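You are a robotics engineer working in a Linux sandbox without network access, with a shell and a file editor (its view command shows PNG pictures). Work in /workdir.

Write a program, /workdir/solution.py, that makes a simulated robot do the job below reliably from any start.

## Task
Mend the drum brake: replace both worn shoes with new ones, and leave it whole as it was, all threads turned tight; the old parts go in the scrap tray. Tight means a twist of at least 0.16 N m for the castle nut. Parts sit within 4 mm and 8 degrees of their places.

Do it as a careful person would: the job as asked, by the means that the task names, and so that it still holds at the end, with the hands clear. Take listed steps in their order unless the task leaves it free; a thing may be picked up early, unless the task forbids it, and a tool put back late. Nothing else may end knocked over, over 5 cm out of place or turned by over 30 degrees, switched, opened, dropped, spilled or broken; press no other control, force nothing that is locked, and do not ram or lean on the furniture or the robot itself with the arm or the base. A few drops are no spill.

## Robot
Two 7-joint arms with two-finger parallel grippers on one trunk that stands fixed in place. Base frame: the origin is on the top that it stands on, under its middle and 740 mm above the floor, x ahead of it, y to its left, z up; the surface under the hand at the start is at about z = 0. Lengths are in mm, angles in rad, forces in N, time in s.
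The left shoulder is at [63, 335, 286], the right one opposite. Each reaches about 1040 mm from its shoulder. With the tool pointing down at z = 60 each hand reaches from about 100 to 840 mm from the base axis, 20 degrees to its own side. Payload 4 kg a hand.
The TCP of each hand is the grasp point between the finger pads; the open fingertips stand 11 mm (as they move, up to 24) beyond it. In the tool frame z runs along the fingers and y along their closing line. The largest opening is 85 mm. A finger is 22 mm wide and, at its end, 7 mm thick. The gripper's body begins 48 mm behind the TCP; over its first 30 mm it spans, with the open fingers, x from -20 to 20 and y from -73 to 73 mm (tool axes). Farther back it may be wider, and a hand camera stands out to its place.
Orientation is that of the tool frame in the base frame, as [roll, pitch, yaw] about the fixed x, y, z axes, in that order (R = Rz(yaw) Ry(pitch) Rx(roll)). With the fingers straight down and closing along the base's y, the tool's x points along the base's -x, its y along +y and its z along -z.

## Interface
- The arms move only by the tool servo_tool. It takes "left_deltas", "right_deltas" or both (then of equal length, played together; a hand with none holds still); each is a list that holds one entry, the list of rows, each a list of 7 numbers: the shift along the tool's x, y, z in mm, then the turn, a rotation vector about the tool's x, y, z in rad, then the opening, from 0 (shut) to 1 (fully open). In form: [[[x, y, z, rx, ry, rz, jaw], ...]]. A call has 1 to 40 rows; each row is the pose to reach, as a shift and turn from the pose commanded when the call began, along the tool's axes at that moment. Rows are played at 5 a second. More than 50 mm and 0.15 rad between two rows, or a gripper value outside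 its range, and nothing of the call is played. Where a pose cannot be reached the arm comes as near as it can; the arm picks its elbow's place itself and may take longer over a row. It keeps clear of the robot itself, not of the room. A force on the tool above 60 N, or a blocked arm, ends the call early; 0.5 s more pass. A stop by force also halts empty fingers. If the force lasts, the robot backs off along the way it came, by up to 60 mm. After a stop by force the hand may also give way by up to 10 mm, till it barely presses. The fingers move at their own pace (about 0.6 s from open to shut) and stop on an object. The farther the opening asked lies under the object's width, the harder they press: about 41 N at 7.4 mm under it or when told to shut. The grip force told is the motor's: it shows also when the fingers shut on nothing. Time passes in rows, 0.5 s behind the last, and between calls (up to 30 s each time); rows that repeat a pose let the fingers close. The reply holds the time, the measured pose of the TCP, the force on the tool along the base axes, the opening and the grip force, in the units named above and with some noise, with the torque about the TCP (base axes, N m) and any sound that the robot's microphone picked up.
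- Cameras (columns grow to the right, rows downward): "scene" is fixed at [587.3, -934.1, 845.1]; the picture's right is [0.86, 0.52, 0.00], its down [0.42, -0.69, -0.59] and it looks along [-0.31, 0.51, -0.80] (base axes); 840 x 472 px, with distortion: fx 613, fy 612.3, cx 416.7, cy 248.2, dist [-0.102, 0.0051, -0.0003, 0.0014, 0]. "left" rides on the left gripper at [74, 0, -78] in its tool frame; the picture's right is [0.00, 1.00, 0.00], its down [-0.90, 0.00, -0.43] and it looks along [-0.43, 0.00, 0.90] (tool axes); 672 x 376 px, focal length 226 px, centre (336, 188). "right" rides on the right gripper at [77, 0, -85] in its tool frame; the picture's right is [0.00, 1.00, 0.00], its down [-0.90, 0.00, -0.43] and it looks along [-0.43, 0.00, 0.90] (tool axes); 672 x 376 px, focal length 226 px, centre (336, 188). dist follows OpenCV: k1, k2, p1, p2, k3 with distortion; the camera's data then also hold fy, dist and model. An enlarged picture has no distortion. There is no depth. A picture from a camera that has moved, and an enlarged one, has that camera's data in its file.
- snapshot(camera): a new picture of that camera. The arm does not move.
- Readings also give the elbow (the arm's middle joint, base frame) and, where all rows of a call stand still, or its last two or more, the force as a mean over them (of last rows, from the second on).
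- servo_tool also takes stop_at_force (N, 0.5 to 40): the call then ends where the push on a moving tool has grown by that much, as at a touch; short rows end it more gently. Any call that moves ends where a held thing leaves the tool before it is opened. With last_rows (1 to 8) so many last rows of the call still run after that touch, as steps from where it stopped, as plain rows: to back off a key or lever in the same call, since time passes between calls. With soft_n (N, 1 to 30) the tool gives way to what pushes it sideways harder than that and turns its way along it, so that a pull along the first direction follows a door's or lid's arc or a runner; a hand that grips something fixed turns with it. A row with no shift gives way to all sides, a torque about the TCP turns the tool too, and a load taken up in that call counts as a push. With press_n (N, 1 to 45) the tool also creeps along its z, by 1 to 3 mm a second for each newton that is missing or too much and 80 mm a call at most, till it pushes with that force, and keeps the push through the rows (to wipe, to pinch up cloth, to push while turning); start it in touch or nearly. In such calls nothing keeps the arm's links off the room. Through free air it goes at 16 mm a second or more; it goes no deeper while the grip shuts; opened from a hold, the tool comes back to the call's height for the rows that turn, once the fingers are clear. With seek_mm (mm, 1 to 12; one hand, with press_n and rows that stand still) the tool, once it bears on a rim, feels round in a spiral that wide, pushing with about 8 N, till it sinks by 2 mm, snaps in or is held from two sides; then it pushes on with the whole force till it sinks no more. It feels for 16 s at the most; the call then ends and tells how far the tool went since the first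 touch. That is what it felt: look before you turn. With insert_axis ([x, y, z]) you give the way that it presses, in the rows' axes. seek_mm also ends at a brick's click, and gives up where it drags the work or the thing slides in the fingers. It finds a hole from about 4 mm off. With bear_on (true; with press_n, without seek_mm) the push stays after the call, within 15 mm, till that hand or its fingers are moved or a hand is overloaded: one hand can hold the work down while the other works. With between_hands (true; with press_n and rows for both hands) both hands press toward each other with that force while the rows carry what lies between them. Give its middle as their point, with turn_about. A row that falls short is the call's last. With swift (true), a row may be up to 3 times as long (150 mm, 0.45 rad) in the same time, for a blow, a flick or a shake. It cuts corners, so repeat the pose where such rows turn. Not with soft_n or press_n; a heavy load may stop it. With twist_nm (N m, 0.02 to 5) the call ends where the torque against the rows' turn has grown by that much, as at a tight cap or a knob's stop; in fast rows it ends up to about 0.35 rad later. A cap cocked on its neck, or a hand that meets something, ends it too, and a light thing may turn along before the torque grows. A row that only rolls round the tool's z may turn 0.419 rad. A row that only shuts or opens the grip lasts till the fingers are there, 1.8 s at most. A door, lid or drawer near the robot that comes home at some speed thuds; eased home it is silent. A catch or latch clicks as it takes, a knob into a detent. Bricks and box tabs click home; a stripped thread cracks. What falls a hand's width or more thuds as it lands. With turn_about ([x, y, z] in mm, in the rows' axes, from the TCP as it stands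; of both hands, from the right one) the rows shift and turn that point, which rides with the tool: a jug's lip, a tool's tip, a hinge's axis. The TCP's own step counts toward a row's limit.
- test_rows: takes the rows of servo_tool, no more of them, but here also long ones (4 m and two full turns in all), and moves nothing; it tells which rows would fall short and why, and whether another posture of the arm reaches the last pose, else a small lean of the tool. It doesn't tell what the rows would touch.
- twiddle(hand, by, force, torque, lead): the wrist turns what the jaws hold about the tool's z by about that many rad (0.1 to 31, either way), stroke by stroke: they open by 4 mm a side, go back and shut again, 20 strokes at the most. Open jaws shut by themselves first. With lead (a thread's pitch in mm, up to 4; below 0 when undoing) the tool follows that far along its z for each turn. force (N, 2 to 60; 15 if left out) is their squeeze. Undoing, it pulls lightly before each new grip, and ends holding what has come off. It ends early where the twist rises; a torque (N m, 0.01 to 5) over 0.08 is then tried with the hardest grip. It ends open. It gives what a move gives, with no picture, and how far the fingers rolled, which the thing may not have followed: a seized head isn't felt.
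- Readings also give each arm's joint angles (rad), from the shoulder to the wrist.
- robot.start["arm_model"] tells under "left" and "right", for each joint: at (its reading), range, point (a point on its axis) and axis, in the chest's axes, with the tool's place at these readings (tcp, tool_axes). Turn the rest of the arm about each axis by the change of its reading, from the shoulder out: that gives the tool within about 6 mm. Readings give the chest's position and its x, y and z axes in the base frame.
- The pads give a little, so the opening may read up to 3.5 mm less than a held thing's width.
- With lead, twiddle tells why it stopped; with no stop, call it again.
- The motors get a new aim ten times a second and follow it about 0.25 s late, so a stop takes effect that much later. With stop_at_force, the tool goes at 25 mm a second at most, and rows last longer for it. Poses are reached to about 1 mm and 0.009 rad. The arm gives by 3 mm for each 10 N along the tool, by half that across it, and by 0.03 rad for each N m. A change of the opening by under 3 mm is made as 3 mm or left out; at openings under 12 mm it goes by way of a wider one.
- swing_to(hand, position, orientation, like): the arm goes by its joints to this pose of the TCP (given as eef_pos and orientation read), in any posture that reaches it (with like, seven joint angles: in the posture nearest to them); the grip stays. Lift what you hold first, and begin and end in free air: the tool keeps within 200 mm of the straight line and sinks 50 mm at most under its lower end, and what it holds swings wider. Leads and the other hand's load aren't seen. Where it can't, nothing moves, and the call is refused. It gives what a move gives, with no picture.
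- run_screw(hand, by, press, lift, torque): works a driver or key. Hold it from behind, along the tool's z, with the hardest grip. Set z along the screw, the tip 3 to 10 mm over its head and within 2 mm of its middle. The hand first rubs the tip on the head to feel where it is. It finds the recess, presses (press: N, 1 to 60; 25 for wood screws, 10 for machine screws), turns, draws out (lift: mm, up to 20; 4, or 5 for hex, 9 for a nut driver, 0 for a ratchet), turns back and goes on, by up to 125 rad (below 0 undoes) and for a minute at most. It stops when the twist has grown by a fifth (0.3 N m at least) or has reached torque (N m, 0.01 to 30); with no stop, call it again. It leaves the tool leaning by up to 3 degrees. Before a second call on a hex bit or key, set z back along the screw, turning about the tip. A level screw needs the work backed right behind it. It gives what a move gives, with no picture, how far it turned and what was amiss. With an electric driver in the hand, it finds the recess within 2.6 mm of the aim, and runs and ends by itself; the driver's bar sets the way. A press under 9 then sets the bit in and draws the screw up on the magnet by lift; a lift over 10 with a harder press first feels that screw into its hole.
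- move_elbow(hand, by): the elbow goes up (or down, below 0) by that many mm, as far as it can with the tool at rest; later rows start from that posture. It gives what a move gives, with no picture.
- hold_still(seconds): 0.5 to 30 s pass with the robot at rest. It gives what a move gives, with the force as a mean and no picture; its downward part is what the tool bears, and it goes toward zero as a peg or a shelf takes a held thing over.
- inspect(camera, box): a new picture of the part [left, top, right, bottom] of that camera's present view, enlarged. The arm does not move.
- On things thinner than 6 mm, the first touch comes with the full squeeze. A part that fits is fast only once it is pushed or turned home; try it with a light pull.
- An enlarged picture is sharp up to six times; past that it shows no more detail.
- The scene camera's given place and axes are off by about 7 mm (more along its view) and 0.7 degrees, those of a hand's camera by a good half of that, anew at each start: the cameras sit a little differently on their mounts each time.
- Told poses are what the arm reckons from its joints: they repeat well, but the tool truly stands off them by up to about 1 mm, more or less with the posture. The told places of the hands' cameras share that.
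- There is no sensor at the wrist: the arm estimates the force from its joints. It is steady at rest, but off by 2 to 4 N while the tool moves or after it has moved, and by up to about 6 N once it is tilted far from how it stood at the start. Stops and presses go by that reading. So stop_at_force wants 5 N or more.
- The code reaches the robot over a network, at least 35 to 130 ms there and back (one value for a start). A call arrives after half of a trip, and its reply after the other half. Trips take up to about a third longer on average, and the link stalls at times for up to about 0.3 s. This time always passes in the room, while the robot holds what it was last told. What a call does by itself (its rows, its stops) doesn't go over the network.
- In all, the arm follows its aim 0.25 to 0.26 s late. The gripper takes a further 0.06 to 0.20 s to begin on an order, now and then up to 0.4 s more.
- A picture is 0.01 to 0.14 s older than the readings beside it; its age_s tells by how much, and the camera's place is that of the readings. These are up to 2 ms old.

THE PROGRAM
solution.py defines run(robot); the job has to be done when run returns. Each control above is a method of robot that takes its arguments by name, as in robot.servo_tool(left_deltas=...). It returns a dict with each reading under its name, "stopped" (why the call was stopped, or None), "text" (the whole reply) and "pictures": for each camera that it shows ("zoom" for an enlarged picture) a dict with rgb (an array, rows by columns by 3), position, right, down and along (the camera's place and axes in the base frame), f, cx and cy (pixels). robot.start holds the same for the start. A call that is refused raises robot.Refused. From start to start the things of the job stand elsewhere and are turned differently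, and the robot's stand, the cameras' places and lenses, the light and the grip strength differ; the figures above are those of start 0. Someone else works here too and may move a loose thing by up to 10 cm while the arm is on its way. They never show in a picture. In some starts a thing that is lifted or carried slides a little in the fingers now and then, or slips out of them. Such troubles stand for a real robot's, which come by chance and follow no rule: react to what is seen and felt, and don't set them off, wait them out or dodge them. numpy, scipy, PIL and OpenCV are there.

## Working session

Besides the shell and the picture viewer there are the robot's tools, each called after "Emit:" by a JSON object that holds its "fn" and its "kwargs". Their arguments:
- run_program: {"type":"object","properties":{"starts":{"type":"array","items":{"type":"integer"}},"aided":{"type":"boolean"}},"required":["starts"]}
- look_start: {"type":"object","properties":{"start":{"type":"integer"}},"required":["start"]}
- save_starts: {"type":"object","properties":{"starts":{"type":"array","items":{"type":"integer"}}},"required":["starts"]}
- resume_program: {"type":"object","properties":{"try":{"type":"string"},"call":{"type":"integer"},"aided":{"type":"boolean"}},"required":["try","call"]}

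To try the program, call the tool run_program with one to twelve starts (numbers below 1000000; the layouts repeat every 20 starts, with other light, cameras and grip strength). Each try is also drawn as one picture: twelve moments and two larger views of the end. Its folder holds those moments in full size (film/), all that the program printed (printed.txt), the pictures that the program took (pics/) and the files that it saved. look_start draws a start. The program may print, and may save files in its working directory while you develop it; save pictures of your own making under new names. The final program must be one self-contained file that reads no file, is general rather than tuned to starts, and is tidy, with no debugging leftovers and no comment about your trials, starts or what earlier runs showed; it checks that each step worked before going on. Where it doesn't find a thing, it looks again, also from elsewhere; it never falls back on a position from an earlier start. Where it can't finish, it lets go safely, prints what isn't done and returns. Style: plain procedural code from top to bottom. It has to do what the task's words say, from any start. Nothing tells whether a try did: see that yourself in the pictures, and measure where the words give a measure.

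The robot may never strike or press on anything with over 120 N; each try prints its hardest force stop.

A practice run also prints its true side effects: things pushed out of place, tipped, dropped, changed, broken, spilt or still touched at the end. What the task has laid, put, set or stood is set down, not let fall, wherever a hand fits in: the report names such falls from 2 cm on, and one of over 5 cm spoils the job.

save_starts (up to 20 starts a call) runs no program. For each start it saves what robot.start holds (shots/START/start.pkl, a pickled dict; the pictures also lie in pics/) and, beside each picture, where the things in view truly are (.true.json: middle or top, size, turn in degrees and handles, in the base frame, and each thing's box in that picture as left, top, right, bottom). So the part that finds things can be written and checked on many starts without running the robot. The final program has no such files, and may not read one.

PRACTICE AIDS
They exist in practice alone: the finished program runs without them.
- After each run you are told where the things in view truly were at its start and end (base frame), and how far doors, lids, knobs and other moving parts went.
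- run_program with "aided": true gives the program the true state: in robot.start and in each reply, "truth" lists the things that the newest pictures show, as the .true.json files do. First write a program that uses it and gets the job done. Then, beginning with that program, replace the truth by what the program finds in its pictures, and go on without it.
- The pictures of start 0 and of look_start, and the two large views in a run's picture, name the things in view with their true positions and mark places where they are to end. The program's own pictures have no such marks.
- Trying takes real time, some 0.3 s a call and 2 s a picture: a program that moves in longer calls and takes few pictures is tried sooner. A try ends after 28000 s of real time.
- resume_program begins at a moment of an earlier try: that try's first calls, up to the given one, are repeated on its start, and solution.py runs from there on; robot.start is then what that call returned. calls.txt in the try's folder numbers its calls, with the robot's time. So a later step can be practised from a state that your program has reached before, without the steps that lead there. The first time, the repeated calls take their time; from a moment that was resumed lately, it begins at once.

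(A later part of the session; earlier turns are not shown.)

```bash
cd /workdir; cat src/00_head.py src/10_geom.py src/20_parts.py
```

```text
"""Replace both shoes of a drum brake, using the right arm and its hand camera."""
import functools
import itertools
import math

import cv2
import numpy as np
from scipy.ndimage import distance_transform_edt, label, maximum_filter1d
from scipy.spatial.transform import Rotation

STATE = {}
WORLD = {}


class Stuck(Exception):
    """The job cannot go on."""


# ---------------------------------------------------------------- poses and solids

UP = np.array([0.0, 0.0, 1.0])
ON_ITS_SIDE = np.array([[0.0, 0.0, 1.0], [1.0, 0.0, 0.0], [0.0, 1.0, 0.0]])


def unit(heading):
    return np.array([math.cos(math.radians(heading)), math.sin(math.radians(heading)), 0.0])


def wrap(angle, period=360.0):
    return (angle + period / 2) % period - period / 2


def pose(position=(0, 0, 0), yaw=0.0, pitch=0.0, roll=0.0):
    """A 4 x 4 pose from a position and angles in degrees."""
    T = np.eye(4)
    T[:3, :3] = Rotation.from_euler('ZYX', [yaw, pitch, roll], degrees=True).as_matrix()
    T[:3, 3] = position
    return T


def carry(T, points):
    return np.asarray(points, float) @ T[:3, :3].T + T[:3, 3]


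def shifted(T, by):
    return pose(by) @ T


def raised(T, by):
    return shifted(T, by * UP)


def yaw_of(T):
    return math.degrees(math.atan2(T[1, 0], T[0, 0]))


def tilt_of(T):
    return math.degrees(math.acos(np.clip(T[2, 2], -1, 1)))


def levelled(T):
    return pose(T[:3, 3], yaw_of(T))


def nudge(step):
    """The small motion given by three shifts in mm and three turns in degrees."""
    T = np.eye(4)
    T[:3, :3] = Rotation.from_rotvec(np.radians(step[3:6])).as_matrix()
    T[:3, 3] = step[:3]
    return T


def disc(at, radius, z0, z1, bore=0.0, arc=None, show='nfs', axes=np.eye(3)):
    """An upright cylinder, tube or sector. show names the edges to trace: near rim, far rim, sides, contour."""
    return dict(at=np.array(at[:2], float), radius=radius, bore=bore, arc=arc, z=(z0, z1), show=show, axes=axes)


def prism(corners, z0, z1, bore=0.0, show='nfs', axes=np.eye(3)):
    """An upright prism over a convex outline, perhaps with a hole through its middle."""
    corners = np.array(corners, float)[:, :2]
    sides = np.roll(corners, -1, 0) - corners
    normals = sides[:, ::-1] * [1, -1] / np.linalg.norm(sides, axis=1, keepdims=True)
    normals *= np.sign(((corners - corners.mean(0)) * normals).sum(1))[:, None]
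    return dict(at=corners.mean(0), corners=corners, normals=normals, bore=bore, arc=None, z=(z0, z1), show=show, axes=axes)


def block(at, length, width, z0, z1, yaw=0.0, **more):
    outline = np.array([[1, 1, 0], [-1, 1, 0], [-1, -1, 0], [1, -1, 0]]) * [length / 2, width / 2, 0]
    return prism(carry(pose((at[0], at[1], 0), yaw), outline), z0, z1, **more)


def hexagon(at, flats, z0, z1, yaw=0.0, **more):
    return prism([at[:2] + flats / math.sqrt(3) * unit(yaw + 30 + 60 * k)[:2] for k in range(6)], z0, z1, **more)


def distance(solids, points):
    """How far the points lie outside the solids; below zero inside."""
    nearest = np.full(points.shape[:-1], 1e4)
    for s in solids:
        P = points @ s['axes']
        x, y = P[..., 0] - s['at'][0], P[..., 1] - s['at'][1]
        if 'corners' in s:
            walls = [x * n[0] + y * n[1] - (c - s['at']) @ n for c, n in zip(s['corners'], s['normals'])]
        else:
            walls = [np.sqrt(x * x + y * y) - s['radius']]
        if s['bore']:
            walls.append(s['bore'] - np.sqrt(x * x + y * y))
        if s['arc']:
            a, b = unit(s['arc'][0]), unit(s['arc'][1])
            walls += [x * a[1] - y * a[0], y * b[0] - x * b[1]]
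        across, along = functools.reduce(np.maximum, walls), np.maximum(s['z'][0] - P[..., 2], P[..., 2] - s['z'][1])
        corner = np.sqrt(np.maximum(across, 0) ** 2 + np.maximum(along, 0) ** 2)
        nearest = np.minimum(nearest, corner + np.minimum(np.maximum(across, along), 0))
    return nearest


def outline(s, gap):
    """Points round a solid's ground plan, their outward normals, and its corners."""
    points, normals, (a0, a1) = [], [], s['arc'] or (0, 360)
    for r, sign in ((s.get('radius'), 1), (s['bore'], -1)):
        if r:
            count = max(12, int(math.radians(a1 - a0) * r / gap))
            angles = np.radians(a0 + (a1 - a0) * (np.arange(count) + 0.5) / count)
            out = np.stack([np.cos(angles), np.sin(angles)], -1)
            points.append(s['at'] + r * out)
            normals.append(sign * out)
    if 'corners' in s:
        straight, corners = zip(s['corners'], np.roll(s['corners'], -1, 0), s['normals']), list(s['corners'])
    else:
        straight = [(s['at'] + s['bore'] * unit(a)[:2], s['at'] + s['radius'] * unit(a)[:2], unit(a + side)[:2])
                    for a, side in zip(s['arc'] or (), (-90, 90))]
        corners = [end for a, b, _ in straight for end in (a, b)]
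    for a, b, normal in straight:
        count = max(2, int(np.linalg.norm(b - a) / gap))
        points.append(a + np.outer((np.arange(count) + 0.5) / count, b - a))
        normals.append(np.tile(normal, (count, 1)))
    return np.vstack(points), np.vstack(normals), corners


def skin(solids, gap):
    """Points on the rims and walls of the solids."""
    points = []
    for s in solids:
        flat, _, corners = outline(s, gap)
        levels = np.linspace(*s['z'], int((s['z'][1] - s['z'][0]) / gap) + 2)
        points.append(np.array([[*p, z] for z in levels for p in [*flat, *corners]]) @ s['axes'].T)
    return np.vstack(points)


def edges(solids, eye, gap):
    """Points on the traced edges of the solids as seen from eye, and the edges' directions."""
    rows = []
    for s in (s for s in solids if s['show']):
        flat, normals, corners = outline(s, gap)
        local, seen_from, ones = [], eye @ s['axes'], np.ones((len(flat), 1))
        for z, other_z, sign in ((s['z'][1], s['z'][0], 1), (*s['z'], -1)):
            rim = np.hstack([flat, z * ones, normals[:, ::-1] * [-1, 1], 0 * ones, normals, sign * ones])
            if ('n' if sign * (seen_from[2] - other_z) > 0 else 'f') in s['show']:
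                local.append(rim)
            elif 'c' in s['show']:
                local.append(rim[((seen_from[:2] - flat) * normals).sum(1) * sign * (seen_from[2] - z) < 0])
        if 's' in s['show']:
            x, y = seen_from[:2] - s['at']
            if not corners and math.hypot(x, y) > 1.5 * s['radius']:
                spread = math.degrees(math.acos(s['radius'] / math.hypot(x, y)))
                corners = [s['at'] + s['radius'] * unit(math.degrees(math.atan2(y, x)) + k * spread)[:2] for k in (-1, 1)]
            count = max(1, int((s['z'][1] - s['z'][0]) / gap))
            for c in corners:
                out = (c - s['at']) / np.linalg.norm(c - s['at'])
                local.append([[*c, z, 0, 0, 1, *out, 0] for z in np.interp(np.arange(count) + 0.5, (0, count), s['z'])])
        if local:
            rows.append(np.vstack(local).reshape(-1, 3, 3) @ s['axes'].T)
    points, ways, outward = np.vstack(rows).transpose(1, 0, 2)
    exposed = distance(solids, points + 0.5 * outward) > 0.2
    return points[exposed], ways[exposed]


# ---------------------------------------------------------------- the parts, each in its own frame

def finger_solids(opening):
    """Pads, fingers and links of the gripper in the tool's frame."""
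    half, tip = opening / 2, tip_reach(opening)
    solids = []
    for side in (1, -1):
        for width, corners in (
                (11.2, [(half, tip), (half + 7.3, tip), (half + 7.3, tip - 38), (half, tip - 38)]),
                (8, [(half + 7, tip - 5), (half + 14.5, tip - 7), (half + 14.5, tip - 42), (half + 7, tip - 42)]),
                (8, [(half + 7, tip - 34), (half + 14.5, tip - 34), (half + 26, tip - 45), (half + 7, tip - 50)]),
                (14, [(half + 20, tip - 48), (half + 26, tip - 44), (half + 31, tip - 47), (66 + half / 4, -66 - half / 2),
                      (58, -76 - half / 2)]),
                (14, [(half + 1.5, tip - 39), (half + 14, tip - 39), (20, -80), (7, -80)]),
                (19, [(half * 0.6 + 3, -42), (half * 0.6 + 17, -42), (20, -84), (7, -84)]),
                (15, [(0, -48), (22, -48), (43, -84), (0, -84)])):
            solids.append(prism(np.array(corners) * [side, 1], -width, width, axes=ON_ITS_SIDE))
    return solids


def tip_reach(opening):
    """How far the fingertips stand beyond the TCP."""
    return math.sqrt(57.5 ** 2 - (opening / 2 - 5.5) ** 2) - 33.0


@functools.cache
def hand_skin(opening):
    """Points on the whole hand, closest together at the fingers' ends."""
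    solids = finger_solids(opening)
    return np.vstack([skin([s], 2.5 if s['corners'][:, 1].max() > 0 else 5.0) for s in solids] + [HAND_BODY])


def both(make):
    return make(1) + make(-1)


HAND_BODY = skin([disc((0, 0), 42, -340, -98), block((-46, 0), 24, 36, -123, -84), block((66, 0), 60, 36, -125, -80),
                  block((55, 0), 46, 92, -172, -133), block((0, 0), 40, 86, -100, -80)], 12.0)
PLATE = [block((0, 0), 160.3, 160.3, 0, 8.5, show='n')] + \
    [s for x in (66.7, -66.7) for y in (66.7, -66.7) for s in (disc((x, y), 8.3, 8.5, 10.2, show='n'), disc((x, y), 6.5, 10, 16, show=''))]
BACKPLATE = [disc((0, 0), 69.5, 41, 45, show='n'), disc((0, 0), 30, 8, 41, show='')]
SPINDLE = [disc((0, 0), 10.5, 45, 75.6, show='ns'), disc((0, 0), 7.5, 75.6, 104, show='s'),
           disc((0, 0), 6, 104, 123, show='s'), disc((0, 0), 5, 123, 124.1, show='n')]
ANCHORS = both(lambda k: [disc((13.6 * k, 48.55 * k), 4, 45, 57, show='s'), disc((13.6 * k, 48.55 * k), 2.9, 57, 58.2, show='n'),
                          block((3.2 * k, -50.8 * k), 5, 13, 45, 58, show='n')])
BRAKE = PLATE + BACKPLATE + SPINDLE + ANCHORS
SHOE = [disc((0, 0), 53.3, 0, 5.1, bore=36.1, arc=(-68.2, 64.5), show='n'),
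        disc((0, 0), 57.9, 0, 22.2, bore=53.2, arc=(-68.2, 63.9), show='n'),
        disc((0, 0), 62, 1, 21.2, bore=57.9, arc=(-62, 57.9), show='n'),
        disc((13.6, 48.55), 8.6, 0, 8, bore=4.8, show='n'),
        disc((0, 0), 57.9, 0, 12.2, bore=42, arc=(-80.2, -68.1), show='n')] + \
    both(lambda k: [disc((33.2, 30.2 * k), 4.8, 5, 19.4, show='ns'), disc((33.2, 30.2 * k), 2.2, 19.4, 26.2, show='s'),
                    disc((33.2, 30.2 * k), 1.2, 26.2, 27.3, show='n')])
SPRING = [disc((0, 0), 5.55, -22, 22, axes=ON_ITS_SIDE, show='s'), disc((0, 0), 1.1, -28, 28, axes=ON_ITS_SIDE, show='s')] + \
    both(lambda k: [disc((33.2 * k, 0), 5.7, -1.2, 1.2, bore=3.1, show='c')])
DRUM = [disc((0, 0), 67, 28.6, 33.2, bore=8.2, show='n'), disc((0, 0), 67.3, 0.5, 28.6, bore=63, show='f'),
        disc((0, 0), 19.6, 33, 53.9, bore=8.3, show='ns')] + \
    [s for at in (56 * unit(72 * k) for k in range(5)) for s in (
        disc(at, 7.3, 33, 36.7, show='n'), disc(at, 3.8, 36.7, 49, show='s'), disc(at, 3, 49, 50.4, show='n'))]
WASHER = [disc((0, 0), 15, 0.3, 5.8, bore=8.2, show='nf')]
NUT = [hexagon(np.zeros(2), 24.1, 0, 11.5, bore=6.3)] + [block(9.1 * unit(60 * k), 4.1, 4.1, 11.5, 15.2, 60 * k, show='n') for k in range(6)]
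TRAY = both(lambda k: [block((0, 78.5 * k), 169, 2.5, 0, 34.5, show='n'), block((83.5 * k, 0), 2.5, 159, 0, 34.5, show='n')]) + \
    [block((0, 0), 169, 159, 0, 4, show='')]
LEAFLET = [prism([(-96.5, 0), (55, 264), (60, 261), (96.5, 0)], -210, 210, axes=ON_ITS_SIDE)]
ARM = [disc((0, 0), 55, 0, 350)]
SHAPES = dict(brake=BRAKE, shoe=SHOE, spring=SPRING, drum=DRUM, washer=WASHER, nut=NUT, tray=TRAY, leaflet=LEAFLET, arm=ARM)
SKINS = {name: skin(solids, 20.0 if name in ('leaflet', 'arm') else 5.0) for name, solids in SHAPES.items()}
STACK = dict(drum=47.0, washer=101.0, nut=107.0)


def kind(name):
    return name.split()[-1]


def shape(name):
    return SHAPES[kind(name)]


def middle(name):
    return (SKINS[kind(name)].min(0) + SKINS[kind(name)].max(0)) / 2


def girth(name):
    """The radius of a part's ground plan."""
    return np.linalg.norm((SKINS[kind(name)] - middle(name))[:, :2], axis=1).max()


def apart(name, A, B):
    """How far a part's farthest point moves from one pose to the other."""
    return np.linalg.norm(carry(A, SKINS[kind(name)]) - carry(B, SKINS[kind(name)]), axis=1).max()


def held_pose():
    return STATE['tool'] @ np.linalg.inv(STATE['grip'])


def others(name=None):
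    """The shapes and poses of all known things but one, the hand's load included."""
    things = {**WORLD, STATE['held']: held_pose()} if STATE['held'] else WORLD
    return [(shape(other), T) for other, T in things.items() if other != name]


def gaps(points, limit, skip=None):
    """How far each point lies from the known things, up to a limit."""
    gap = np.full(points.shape[:-1], float(limit))
    for name, T in WORLD.items():
        local, extent = carry(np.linalg.inv(T), points), SKINS[kind(name)]
        near = ((local > extent.min(0) - limit) & (local < extent.max(0) + limit)).all(-1)
        if name != skip and near.any():
            gap[near] = np.minimum(gap[near], distance(shape(name), local[near]))
    return gap


def lattice(reaches, steps):
    axes = [np.arange(-int(r / s), int(r / s) + 1) * s for r, s in zip(reaches, steps)]
    return np.stack(np.meshgrid(*axes, indexing='ij'), -1).reshape(-1, len(axes)).astype(float)


def rests(name, T):
    """Whether a part in that pose would touch the bench or another thing without lying inside it."""
    inner = (SKINS[kind(name)][:, None] + lattice([1.2] * 3, [1.2] * 3)).reshape(-1, 3)
    inner = carry(T, inner[distance(shape(name), inner) < -1])
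    gap = np.minimum(gaps(inner, 6, name), inner[:, 2] + 1)
    return gap.min() < 6 and np.mean(gap < 0) < 0.06


def grounded(name, T):
    """The pose moved up or down a little, to where the part just touches what lies under it."""
    shifts = np.arange(-3, 3.1, 0.25)
    points = carry(T, skin(shape(name), 2.5)) + shifts[:, None, None] * UP
    overlap = -np.minimum(gaps(points, 1, name), points[..., 2] - 0.4).min(1).clip(max=0)
    best = (overlap + 0.3 * shifts).argmin()
    return raised(T, shifts[best]) if best else T


def standing(name, turn, place):
    """A part's pose when it is turned like that, with its middle over the place and its lowest point on it."""
    points = carry(turn, SKINS[kind(name)])
    return shifted(turn, place - [*carry(turn, middle(name))[:2], points[:, 2].min() - 0.4])
```

```bash
cd /workdir; cat src/30_vis.py src/40_move.py
```

```text
# ---------------------------------------------------------------- pictures

GOOD_FIT = 0.5
CHANCE = 0.22


def make_view(picture, tool=None, opening=None):
    """A picture with its camera; a hand's picture also knows where the fingers were."""
    u, _, vt = np.linalg.svd(np.stack([picture['right'], picture['down'], picture['along']], 1))
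    told = pose(picture['position'])
    told[:3, :3] = u @ vt
    return dict(rgb=np.asarray(picture['rgb']), told=told, tool=tool, opening=opening, dist=picture.get('dist'),
                focal=np.array([picture['f'], picture.get('fy', picture['f'])]),
                centre=np.array([picture['cx'], picture['cy']]))


def camera_of(view):
    return view['told'] if view['tool'] is None else view['told'] @ STATE['hand mount']


def project(view, points):
    camera = camera_of(view)
    local = (np.asarray(points, float) - camera[:3, 3]) @ camera[:3, :3]
    flat = local[..., :2] / np.maximum(local[..., 2:], 1.0)
    if view['dist'] is not None:
        k1, k2, p1, p2, k3 = view['dist']
        x, y = flat[..., 0], flat[..., 1]
        r2 = np.minimum(x * x + y * y, 1.6)
        gain = 1 + r2 * (k1 + r2 * (k2 + r2 * k3))
        flat = np.stack([x * gain + 2 * p1 * x * y + p2 * (r2 + 2 * x * x),
                         y * gain + 2 * p2 * x * y + p1 * (r2 + 2 * y * y)], -1)
    return flat * view['focal'] + view['centre']


def sample(image, pixels):
    """The image's values at pixels of any shape."""
    flat = pixels.reshape(-1, 2).astype(np.float32)
    padded = np.resize(flat, (len(flat) // 512 + 1, 512, 2))
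    values = cv2.remap(image, padded, None, cv2.INTER_LINEAR, borderMode=cv2.BORDER_REPLICATE)
    values = values.reshape(len(padded) * 512, -1)
    return values[:len(flat)].reshape(*pixels.shape[:-1], values.shape[1])


def pixel_size(view, point):
    """How many mm one pixel covers at a point."""
    camera = camera_of(view)
    return float((np.asarray(point) - camera[:3, 3]) @ camera[:3, 2] / view['focal'][0])


def cover(view, clouds):
    """The pixels that the clouds of points cover, each taken as convex."""
    mask = np.zeros(view['rgb'].shape[:2], np.uint8)
    for points in clouds:
        cv2.fillConvexPoly(mask, cv2.convexHull(project(view, points).clip(-2e4, 2e4).astype(np.int32)), 255)
    return mask


def finger_mask(view):
    """The pixels that the hand's own fingers cover."""
    if 'fingers' not in view:
        solids = finger_solids(view['opening']) if view['tool'] is not None else []
        view['fingers'] = cover(view, [carry(view['tool'], skin([s], 100)) for s in solids])
    return view['fingers']


def unhidden(view, pixels):
    """Which pixels lie inside the picture and beside the fingers."""
    inside = ((pixels > 4) & (pixels < np.array(view['rgb'].shape[1::-1]) - 5)).all(-1)
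    return inside & (sample(finger_mask(view), pixels)[..., 0] == 0)


def in_sight(view, points, things):
    """Which points the camera sees past the fingers and past the things, given as (solids, pose)."""
    seen = unhidden(view, project(view, points))
    ways = camera_of(view)[:3, 3] - points
    ways /= np.linalg.norm(ways, axis=1, keepdims=True)
    steps = np.concatenate([[0.6, 1.2, 2, 3, 4.2, 5.5], np.arange(7, 40, 2.0), np.arange(42, 125, 4.0)])
    for solids, T in things:
        rays = points[seen, None] + ways[seen, None] * steps[:, None]
        seen[seen] = (distance(solids, carry(np.linalg.inv(T), rays)) > np.minimum(0.1 * steps - 0.2, 0.4)).all(1)
    return seen


def blur(image, width):
    return cv2.GaussianBlur(image, (0, 0), width).reshape(image.shape)


def shades(view):
    """The picture smoothed, and scaled so that edges in dark and in bright parts count alike."""
    if 'shades' not in view:
        view['shades'] = np.log(blur(view['rgb'].astype(np.float32), 0.9) + 45)
    return view['shades']


def suited(views, solids):
    """The pictures as they best show a part: a spring is told from everything else by being green."""
    if solids is not SPRING:
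        return views
    return [dict(view, shades=np.clip((shades(view)[..., 1:2] - shades(view)[..., ::2]).min(-1, keepdims=True), 0, 0.3))
            for view in views]


def slopes(image):
    return [cv2.Sobel(image, cv2.CV_32F, 1 - k, k, scale=0.125).reshape(image.shape) for k in (0, 1)]


def trace(view, solids, T, others=(), gap=None):
    """The visible edge points of a part in its own frame, with their normals in the picture."""
    size = pixel_size(view, T[:3, 3])
    eye = carry(np.linalg.inv(T), camera_of(view)[:3, 3])
    points, ways = edges(solids, eye, gap or max(0.8, 7 * size))
    here = project(view, carry(T, points))
    along = project(view, carry(T, points + 0.5 * ways)) - here
    length = np.linalg.norm(along, axis=1)
    keep = in_sight(view, carry(T, points), [(solids, T), *others]) & (length * size > 0.1)
    return dict(view=view, points=points[keep], normals=(along[keep] / length[keep, None])[:, ::-1] * [-1, 1], size=size)


def profiles(line, pixels, reach):
    """The edge strength across each traced point, at every pixel from -reach to reach."""
    normals = line['normals'][:, None, None]
    spots = pixels[:, None, None] + np.arange(-reach, reach + 1)[:, None, None] * normals \
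        + np.array([-1.5, 0, 1.5])[:, None] * normals[..., ::-1] * [1, -1]
    gx, gy = (sample(g, spots).mean(2) for g in slopes(shades(line['view'])))
    across = np.linalg.norm(gx * normals[:, 0, :, :1] + gy * normals[:, 0, :, 1:], axis=-1)
    sideways = np.linalg.norm(gx * normals[:, 0, :, 1:] - gy * normals[:, 0, :, :1], axis=-1)
    return np.maximum(across - 0.7 * sideways, 0)


def nearest_peaks(strength, width):
    """For each profile the offset of its most likely edge, and how clear that edge is."""
    reach = strength.shape[1] // 2
    middle, before, after = strength[:, 1:-1], strength[:, :-2], strength[:, 2:]
    offsets = np.arange(1 - reach, reach) + 0.5 * (after - before) / np.maximum(2 * middle - before - after, 1e-6)
    clear = np.where((middle >= before) & (middle > after), middle ** 2 / (middle ** 2 + 0.02 ** 2), 0)
    best = (clear * middle ** 0.3 * np.exp(-0.5 * (offsets / width) ** 2)).argmax(1)
    rows = np.arange(len(best))
    return np.where(clear[rows, best] > 0, offsets[rows, best], 0), clear[rows, best]


def sensitivity(lines, place, x):
    """Where place(x) draws the traced points, and how far each moves across its edge with each unknown."""
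    here = place(x)
    moved = [place(x + 0.02 * step) for step in np.eye(len(x))]
    return here, [np.stack([((m[k] - here[k]) * line['normals']).sum(1) / 0.02 for m in moved], 1)
                  for k, line in enumerate(lines)]


def sweep(lines, place, x, trials):
    """Of the trial steps from x, the one that lays the traced points best on edges."""
    here, rates = sensitivity(lines, place, x)
    total = np.zeros(len(trials))
    for line, pixels, rate in zip(lines, here, rates):
        if len(pixels):
            every = max(1, len(pixels) // 350)
            offsets = np.rint(rate[::every].astype(np.float32) @ trials.T.astype(np.float32)).astype(np.int32)
            reach = int(np.abs(offsets).max()) + 1
            strength = maximum_filter1d(profiles(line, pixels, reach)[::every], 1 + 2 * int(0.35 / line['size']), axis=1)
            strength = (strength / (strength + 0.04)).astype(np.float32)
            total += np.take_along_axis(strength, offsets + reach, 1).sum(0) * every
    return x + trials[total.argmax()]


def settle(lines, place, x, spread, widths=(1.0, 0.6, 0.4, 0.25, 0.25)):
    """Refine the unknowns x until the traced points lie on edges. Also gives the share of points that do."""
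    start, share = np.array(x, float), 0.0
    for width in widths:
        here, rates = sensitivity(lines, place, x)
        misses, clear, scales = [], [], []
        for line, pixels in zip(lines, here):
            scale = max(width / line['size'], 1.0 + width)
            offsets, quality = nearest_peaks(profiles(line, pixels, int(2.5 * scale) + 2), scale)
            misses.append(offsets / scale)
            clear.append(quality)
            scales.append(np.full(len(pixels), scale))
        misses, clear = np.concatenate(misses), np.concatenate(clear)
        if len(misses) < 12:
            return x, 0.0
        A, step = np.vstack(rates) / np.concatenate(scales)[:, None], np.zeros(len(x))
        for _ in range(5):
            weights = clear / (1 + ((misses - A @ step) / 0.6) ** 2) ** 2
            step = np.linalg.solve(A.T @ (A * weights[:, None]) + np.diag(1 / np.square(spread)),
                                   A.T @ (weights * misses) + (start - x) / np.square(spread))
        x = x + step
        share = float(np.mean(clear * (np.abs(misses - A @ step) < 1.0)))
    return x, share


def fit(views, solids, T, frame, reach, others=()):
    """Fit a part's pose to the pictures. reach bounds its three shifts and three turns, along the axes of frame."""
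    views, free = suited(views, solids), np.flatnonzero(reach)
    reach = np.array(reach, float)[free]

    def moved(x):
        step = np.zeros(6)
        step[free] = x
        return frame @ nudge(step) @ np.linalg.inv(frame) @ T

    def place(x):
        return [project(line['view'], carry(moved(x), line['points'])) for line in lines]

    x = np.zeros(len(free))
    lines = [trace(view, solids, T, others) for view in views]
    if sum(len(line['points']) for line in lines) < 12:
        return T, 0.0
    size = max(np.linalg.norm(carry(np.linalg.inv(frame) @ T, line['points']), axis=1).max(initial=1) for line in lines)
    steps = np.where(free < 3, 0.7, 0.7 * 57 / size)
    steps *= max(1, (np.prod(2 * (reach // steps) + 1) / 20000) ** (1 / len(free)))
    x = sweep(lines, place, x, lattice(reach, steps))
    lines = [trace(view, solids, moved(x), others) for view in views]
    x, share = settle(lines, place, x, reach)
    return moved(x), share


def best_of(pairs, key=1):
    return max(pairs, key=lambda pair: pair[key], default=(None, 0.0))


def ground_grid(centre, reach, grid, z=0.0):
    """Points of a level square round centre, indexed by their steps along y and x."""
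    steps = np.arange(-int(reach / grid), int(reach / grid) + 1) * grid
    return np.stack(np.broadcast_arrays(centre[0] + steps, centre[1] + steps[:, None], z), -1).astype(np.float32)


def edge_field(views, points):
    """How clearly the pictures show an edge at each point of a level grid, and twice its direction, as a complex number."""
    total, count = 0, 0
    for view in views:
        pixels = project(view, points)
        gx, gy = slopes(sample(shades(view), pixels))
        seen = unhidden(view, pixels)
        total = total + seen * ((gx + 1j * gy) ** 2).sum(-1) / ((gx * gx + gy * gy).sum(-1) + 0.04 ** 2)
        count = count + seen
    return (total / np.maximum(count, min(len(views), 2))).astype(np.complex64)


def edge_cells(solids, T, grid):
    """The grid cells of a part's edges as seen from above, each with one of twelve directions."""
    points, ways = edges(solids, carry(np.linalg.inv(T), 500 * UP), 2.5 * grid)
    ways = ways @ T[:3, :3].T
    bare = (distance(solids, points[:, None] + np.outer([1.5, 3, 6, 12, 24], T[2, :3])) > 0.05).all(1)
    cells = np.rint(np.column_stack([carry(T, points) / grid, np.arctan2(ways[:, 1], ways[:, 0]) / math.pi * 12 + 6])).astype(int)
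    cells[:, 2], cells[:, 3] = cells[:, 2].clip(0), cells[:, 3] % 12
    return np.unique(cells[bare & (np.abs(ways[:, 2]) < 0.75)], axis=0)


def spot(views, solids, poses, centre, reach, grid, rise=0.0, skip=None):
    """For each pose, where within reach of centre and up to rise higher the part matches best: (score, pose), best first.

    Edges on the bench or on known things do not count, nor do those far from both. A pose with few edges proves less.
    """
    views = [dict(view, shades=blur(shades(view), 0.35 * grid / pixel_size(view, centre))) for view in suited(views, solids)]
    models = [edge_cells(solids, T, grid) for T in poses]
    border, half, layers = np.abs(np.vstack(models)[:, :2]).max() + 1, int(reach / grid), int(rise / grid) + 1
    levels, size = np.unique(np.unique(np.vstack(models)[:, 2])[:, None] + np.arange(layers)), 2 * half + 1
    field = np.zeros((12, levels.max() + 1, size + 2 * border, size + 2 * border), np.int16)
    for level in levels[levels > 0]:
        points = ground_grid(centre, (half + border + 0.5) * grid, grid, level * grid)
        gap = np.minimum(gaps(points, 2 * border * grid, skip), level * grid)
        edge = edge_field(views, points) * (gap > 0.6 * grid) * (gap < 2 * border * grid)
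        field[:, level] = np.rint(60 * np.multiply.outer(np.exp(-1j * math.pi / 6 * np.arange(12)), edge).real)
    matches = []
    for T, cells in zip(poses, models):
        score = np.zeros((layers, size, size), np.int16)
        for x, y, z, direction in (cells + [border, border, 0, 0]).tolist():
            score += field[direction, z:z + layers, y:y + size, x:x + size]
        z, y, x = np.unravel_index(score.argmax(), score.shape)
        evidence = (score[z, y, x] / 60 - CHANCE * (len(cells) + 5)) / (max(map(len, models)) + 5)
        matches.append((CHANCE + evidence, shifted(T, centre * [1, 1, 0] + grid * np.array([x - half, y - half, z]))))
    return sorted(matches, key=lambda match: -match[0])


def refine(views, name, T, reach):
    """Fit a part among the known things, widely and then narrowly. A washer has no turn to find."""
    for share in (1, 0.4):
        bounds = share * np.array([*reach[:5], reach[5] * (name != 'washer')])
        T, quality = fit(views, shape(name), T, T @ pose(middle(name)) if reach[2] else pose(carry(T, middle(name))), bounds, others(name))
    return T, quality


def fit_matches(views, name, matches, reach, count, trust=1.0):
    """Fit a count of the likeliest matches of each tilt, two to a place at most. Gives (pose, quality + trust * score), best first."""
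    tried, fits = {}, []
    for score, T in matches:
        alike = tried.setdefault(round(tilt_of(T)), [])
        beside = [U for U in alike if np.linalg.norm(carry(U, middle(name)) - carry(T, middle(name))) < 15]
        if len(alike) < count and len(beside) < 2 and all(apart(name, T, U) > 0.25 * girth(name) for U in beside):
            alike.append(T)
            T, quality = refine(views, name, T, reach)
            fits.append((T, (quality + trust * score) * rests(name, T)))
    return sorted(fits, key=lambda pair: -pair[1])


# ---------------------------------------------------------------- moving the arm

SHOULDER = np.array([60.0, -330.0, 286.0])
HAND_LENGTH = 309.5
LEAST_STRETCH = 240.0
FINGERS_DOWN = pose(pitch=180)
HIGH = 320.0
ALOFT = 400.0
MAP_GRID = 2.0
HAND_CAMERA = pose((77, 0, -85), 90, 0, -25.5)


def note(reply):
    """Keep the readings of a reply."""
    STATE['tool'] = pose(reply['right_eef_pos'], *np.degrees(reply['right_orientation'])[::-1])
    STATE['width'] = reply['right_width']
    STATE['force'] = np.array(reply['right_ft_force'])
    STATE['foot turn'], STATE['wrist roll'] = np.degrees(reply['right_joint angles'])[[0, 6]]
    STATE['elbow'] = np.array(reply['right_elbow'])
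    return reply


def spin_between(A, B):
    """The part of the turn from A to B that is about the vertical."""
    change = B[..., :3, :3] @ A[:3, :3].T
    return np.degrees(np.arctan2(change[..., 1, 0] - change[..., 0, 1], change[..., 0, 0] + change[..., 1, 1]))


def bearing_of(points):
    """The direction from the shoulder to each point, as seen from above."""
    return np.degrees(np.arctan2(points[..., 1] - SHOULDER[1], points[..., 0] - SHOULDER[0]))


def wrist_of(T):
    return T[..., :3, 3] - HAND_LENGTH * T[..., :3, 2]


def posture(T):
    """The wrist's distance from the shoulder, and how far the hand is twisted from facing the arm's foot."""
    wrist = wrist_of(T)
    return np.linalg.norm(wrist - SHOULDER, axis=-1), wrap(spin_between(FINGERS_DOWN, T) - bearing_of(wrist) - 180)


def upright(position, twist):
    """The tool's pose with the fingers straight down and the hand twisted by that much."""
    return pose(position, bearing_of(position) + 180 + twist) @ FINGERS_DOWN


def lift(T, height, step):
    """Poses from T straight up or down to a height."""
    rise = height - T[2, 3]
    return [raised(T, by) for by in np.linspace(0, rise, int(abs(rise) / step) + 2)[1:]]


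def way(B, step, turn=8.0):
    """Poses from where the hand is to B. It turns the way round that keeps the wrist's roll within its range."""
    A = STATE['aim']
    spin = spin_between(A, B)
    lean = Rotation.from_matrix(pose(yaw=-spin)[:3, :3] @ B[:3, :3] @ A[:3, :3].T).as_rotvec(degrees=True)

    def poses(spin, count):
        return [pose(A[:3, 3] + t * (B[:3, 3] - A[:3, 3]), t * spin) @ nudge([0, 0, 0, *(t * lean)]) @ shifted(A, -A[:3, 3])
                for t in np.arange(count + 1) / count]

    rolls = np.unwrap([posture(T)[1] for T in poses(spin, 12)], period=360)
    spin -= 360 * round(rolls[-1] / 360) + 360 * round((STATE['wrist roll'] - rolls[0]) / 360)
    return poses(spin, math.ceil(max(np.linalg.norm(B[:3, 3] - A[:3, 3]) / step, math.hypot(spin, *lean) / turn, 1)))[1:]


def play(robot, path, **options):
    """Move the hand through the poses. Gives why it stopped early, or None."""
    path = path + path[-1:]
    for first in range(0, len(path), 20):
        rows = []
        for T in path[first:first + 20]:
            step = np.linalg.inv(STATE['aim']) @ T
            rows.append([*step[:3, 3].tolist(), *Rotation.from_matrix(step[:3, :3]).as_rotvec().tolist(), STATE['jaw'] / 85])
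        reply = note(robot.servo_tool(right_deltas=[rows], **options))
        STATE['aim'] = T
        if reply['stopped'] or 'out of reach' in reply['text']:
            STATE['aim'] = STATE['tool']
            return reply['stopped'] or 'out of reach'
    miss = np.linalg.inv(T) @ STATE['tool']
    trust = 0.4 if np.linalg.norm(miss[:3, 3]) < 2.5 else 1.0
    STATE['aim'] = T @ nudge(trust * np.array([*miss[:3, 3], *Rotation.from_matrix(miss[:3, :3]).as_rotvec(degrees=True)]))
    return None


def go(robot, T, step=40.0, **options):
    return play(robot, way(T, step), **options)


def rise_to(robot, height):
    """Lift the hand straight up, unless it is that high already."""
    if STATE['aim'][2, 3] < height:
        play(robot, lift(STATE['aim'], height, 15))


def tuck_in_left_arm(robot):
    """Draw the idle left hand straight in towards its foot, out of the right arm's way."""
    T = pose(robot.start['left_eef_pos'], *np.degrees(robot.start['left_orientation'])[::-1])
    foot = SHOULDER * [1, -1, 0]
    spoke = T[:3, 3] * [1, 1, 0] - foot
    shift = (foot + 300 * spoke / np.linalg.norm(spoke) + ALOFT * UP - T[:3, 3]) @ T[:3, :3]
    robot.servo_tool(left_deltas=[[[*(min(k / 14, 1) * shift).tolist(), 0, 0, 0, 1] for k in range(1, 17)]])


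def straighten(robot, place):
    """Take the hand high over a place, and swing the arm into its plain posture with the elbow up."""
    T = upright(place * [1, 1, 0] + ALOFT * UP, 0)
    rise_to(robot, ALOFT)
    if STATE['tool'][2, 3] > HIGH:
        go(robot, T, 20)
        note(robot.swing_to(hand='right', position=T[:3, 3].tolist(), like=[math.radians(bearing_of(place)), 0, 0, 1.6, 0, 1.5, 0],
                            orientation=Rotation.from_matrix(T[:3, :3]).as_euler('xyz').tolist()))
        STATE['aim'] = STATE['tool']


def set_jaw(robot, opening):
    """Open or shut the fingers, and give the opening that they come to."""
    STATE['jaw'] = float(np.clip(opening, 0, 85))
    play(robot, [STATE['aim']])
    return STATE['width']


def room(points, skip=None):
    """How far the points stay from the known things, from the bench and from what may stand beside it."""
    cells = np.rint((points[:, :2] - STATE['map'][0, 0, :2]) / MAP_GRID).astype(int).clip(0, len(STATE['map']) - 1)
    least = min(25.0, (points[:, 2] - STATE['heights'][cells[:, 1], cells[:, 0]]).min())
    return gaps(points, least, skip).min() if least > 0 else least


def headroom(T):
    """How far a pose must rise for the hand and its load to pass freely, and for the arm to reach it."""
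    points = hand_skin(round(STATE['width']))[::3]
    if STATE['held']:
        points = np.vstack([points, carry(np.linalg.inv(STATE['grip']), SKINS[kind(STATE['held'])])])
    points = carry(T, points)
    rise = max(0.0, 40 - points[:, 2].min())
    while (lack := 13 - room(points + rise * UP)) > 0 or posture(raised(T, rise))[0] < LEAST_STRETCH:
        rise += max(lack, 4)
    return rise


def travel(robot, goal):
    """Take the hand to a pose: up, round the arm's foot as low as is free, and down. Gives why it stopped, or None."""
    start, step = STATE['aim'], 12.0 if STATE['held'] else 20.0
    path = [start] + way(goal, step)
    spokes = np.array([T[:3, 3] - SHOULDER for T in path]) * [1, 1, 0]
    lengths = np.linalg.norm(spokes, axis=1, keepdims=True)
    bends = spokes * (np.linspace(lengths[0], lengths[-1], len(path)) / lengths - 1)
    path = [shifted(T, bend + (min(start[2, 3], goal[2, 3]) - T[2, 3]) * UP) for T, bend in zip(path, bends)]
    rises = np.array([headroom(T) for T in path])
    rises[[0, -1]] = np.maximum(rises[[0, -1]], np.array([start[2, 3], goal[2, 3]]) - path[0][2, 3])
    path = [raised(T, (rises - step * np.abs(np.arange(len(path)) - k)).max()) for k, T in enumerate(path)]
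    return play(robot, lift(start, path[0][2, 3], step) + path[:1] + path + path[-1:] * 2 + lift(path[-1], goal[2, 3], step))


def visit(robot, T):
    """Take the hand to a pose, or to the lowest free place above it. Gives why it stopped, or None."""
    bearing = bearing_of(wrist_of(STATE['aim']))
    if not STATE['held'] and abs(STATE['foot turn'] - bearing) > 100:
        straighten(robot, WORLD['brake'][:3, 3])
    elif abs((STATE['elbow'] - SHOULDER) @ unit(bearing + 90)) > 130:
        note(robot.move_elbow(hand='right', by=300))
        STATE['aim'] = STATE['tool']
    stopped = travel(robot, raised(T, headroom(T)))
    if stopped and not (STATE['held'] and STATE['width'] < 5):
        straighten(robot, WORLD['brake'][:3, 3])
        stopped = travel(robot, raised(T, headroom(T)))
    return stopped


def look(robot, points=None, margin=6.0):
    """A picture from the hand, enlarged so that it just shows the points."""
    box = [0, 0, 672, 376]
    if points is not None:
        local = carry(np.linalg.inv(STATE['tool'] @ HAND_CAMERA @ STATE['hand mount']), np.reshape(points, (-1, 3)))
        depth = np.maximum(local[:, 2:], 20)
        pixels, border = local[:, :2] / depth * 226 + [336, 188], margin * 226 / depth
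        low, high = (pixels - border).min(0), (pixels + border).max(0)
        half = np.array([336, 188]) * np.clip(((high - low) / [672, 376]).max(), 1 / 6, 1)
        middle = np.clip((low + high) / 2, half, [672, 376] - half)
        box = np.rint([*(middle - half), *(middle + half)]).astype(int).tolist()
    reply = robot.snapshot(camera='right') if box[2] - box[0] > 640 else robot.inspect(camera='right', box=box)
    picture = reply['pictures'].get('zoom') or reply['pictures']['right']
    return make_view(picture, STATE['tool'], STATE['width'])
```

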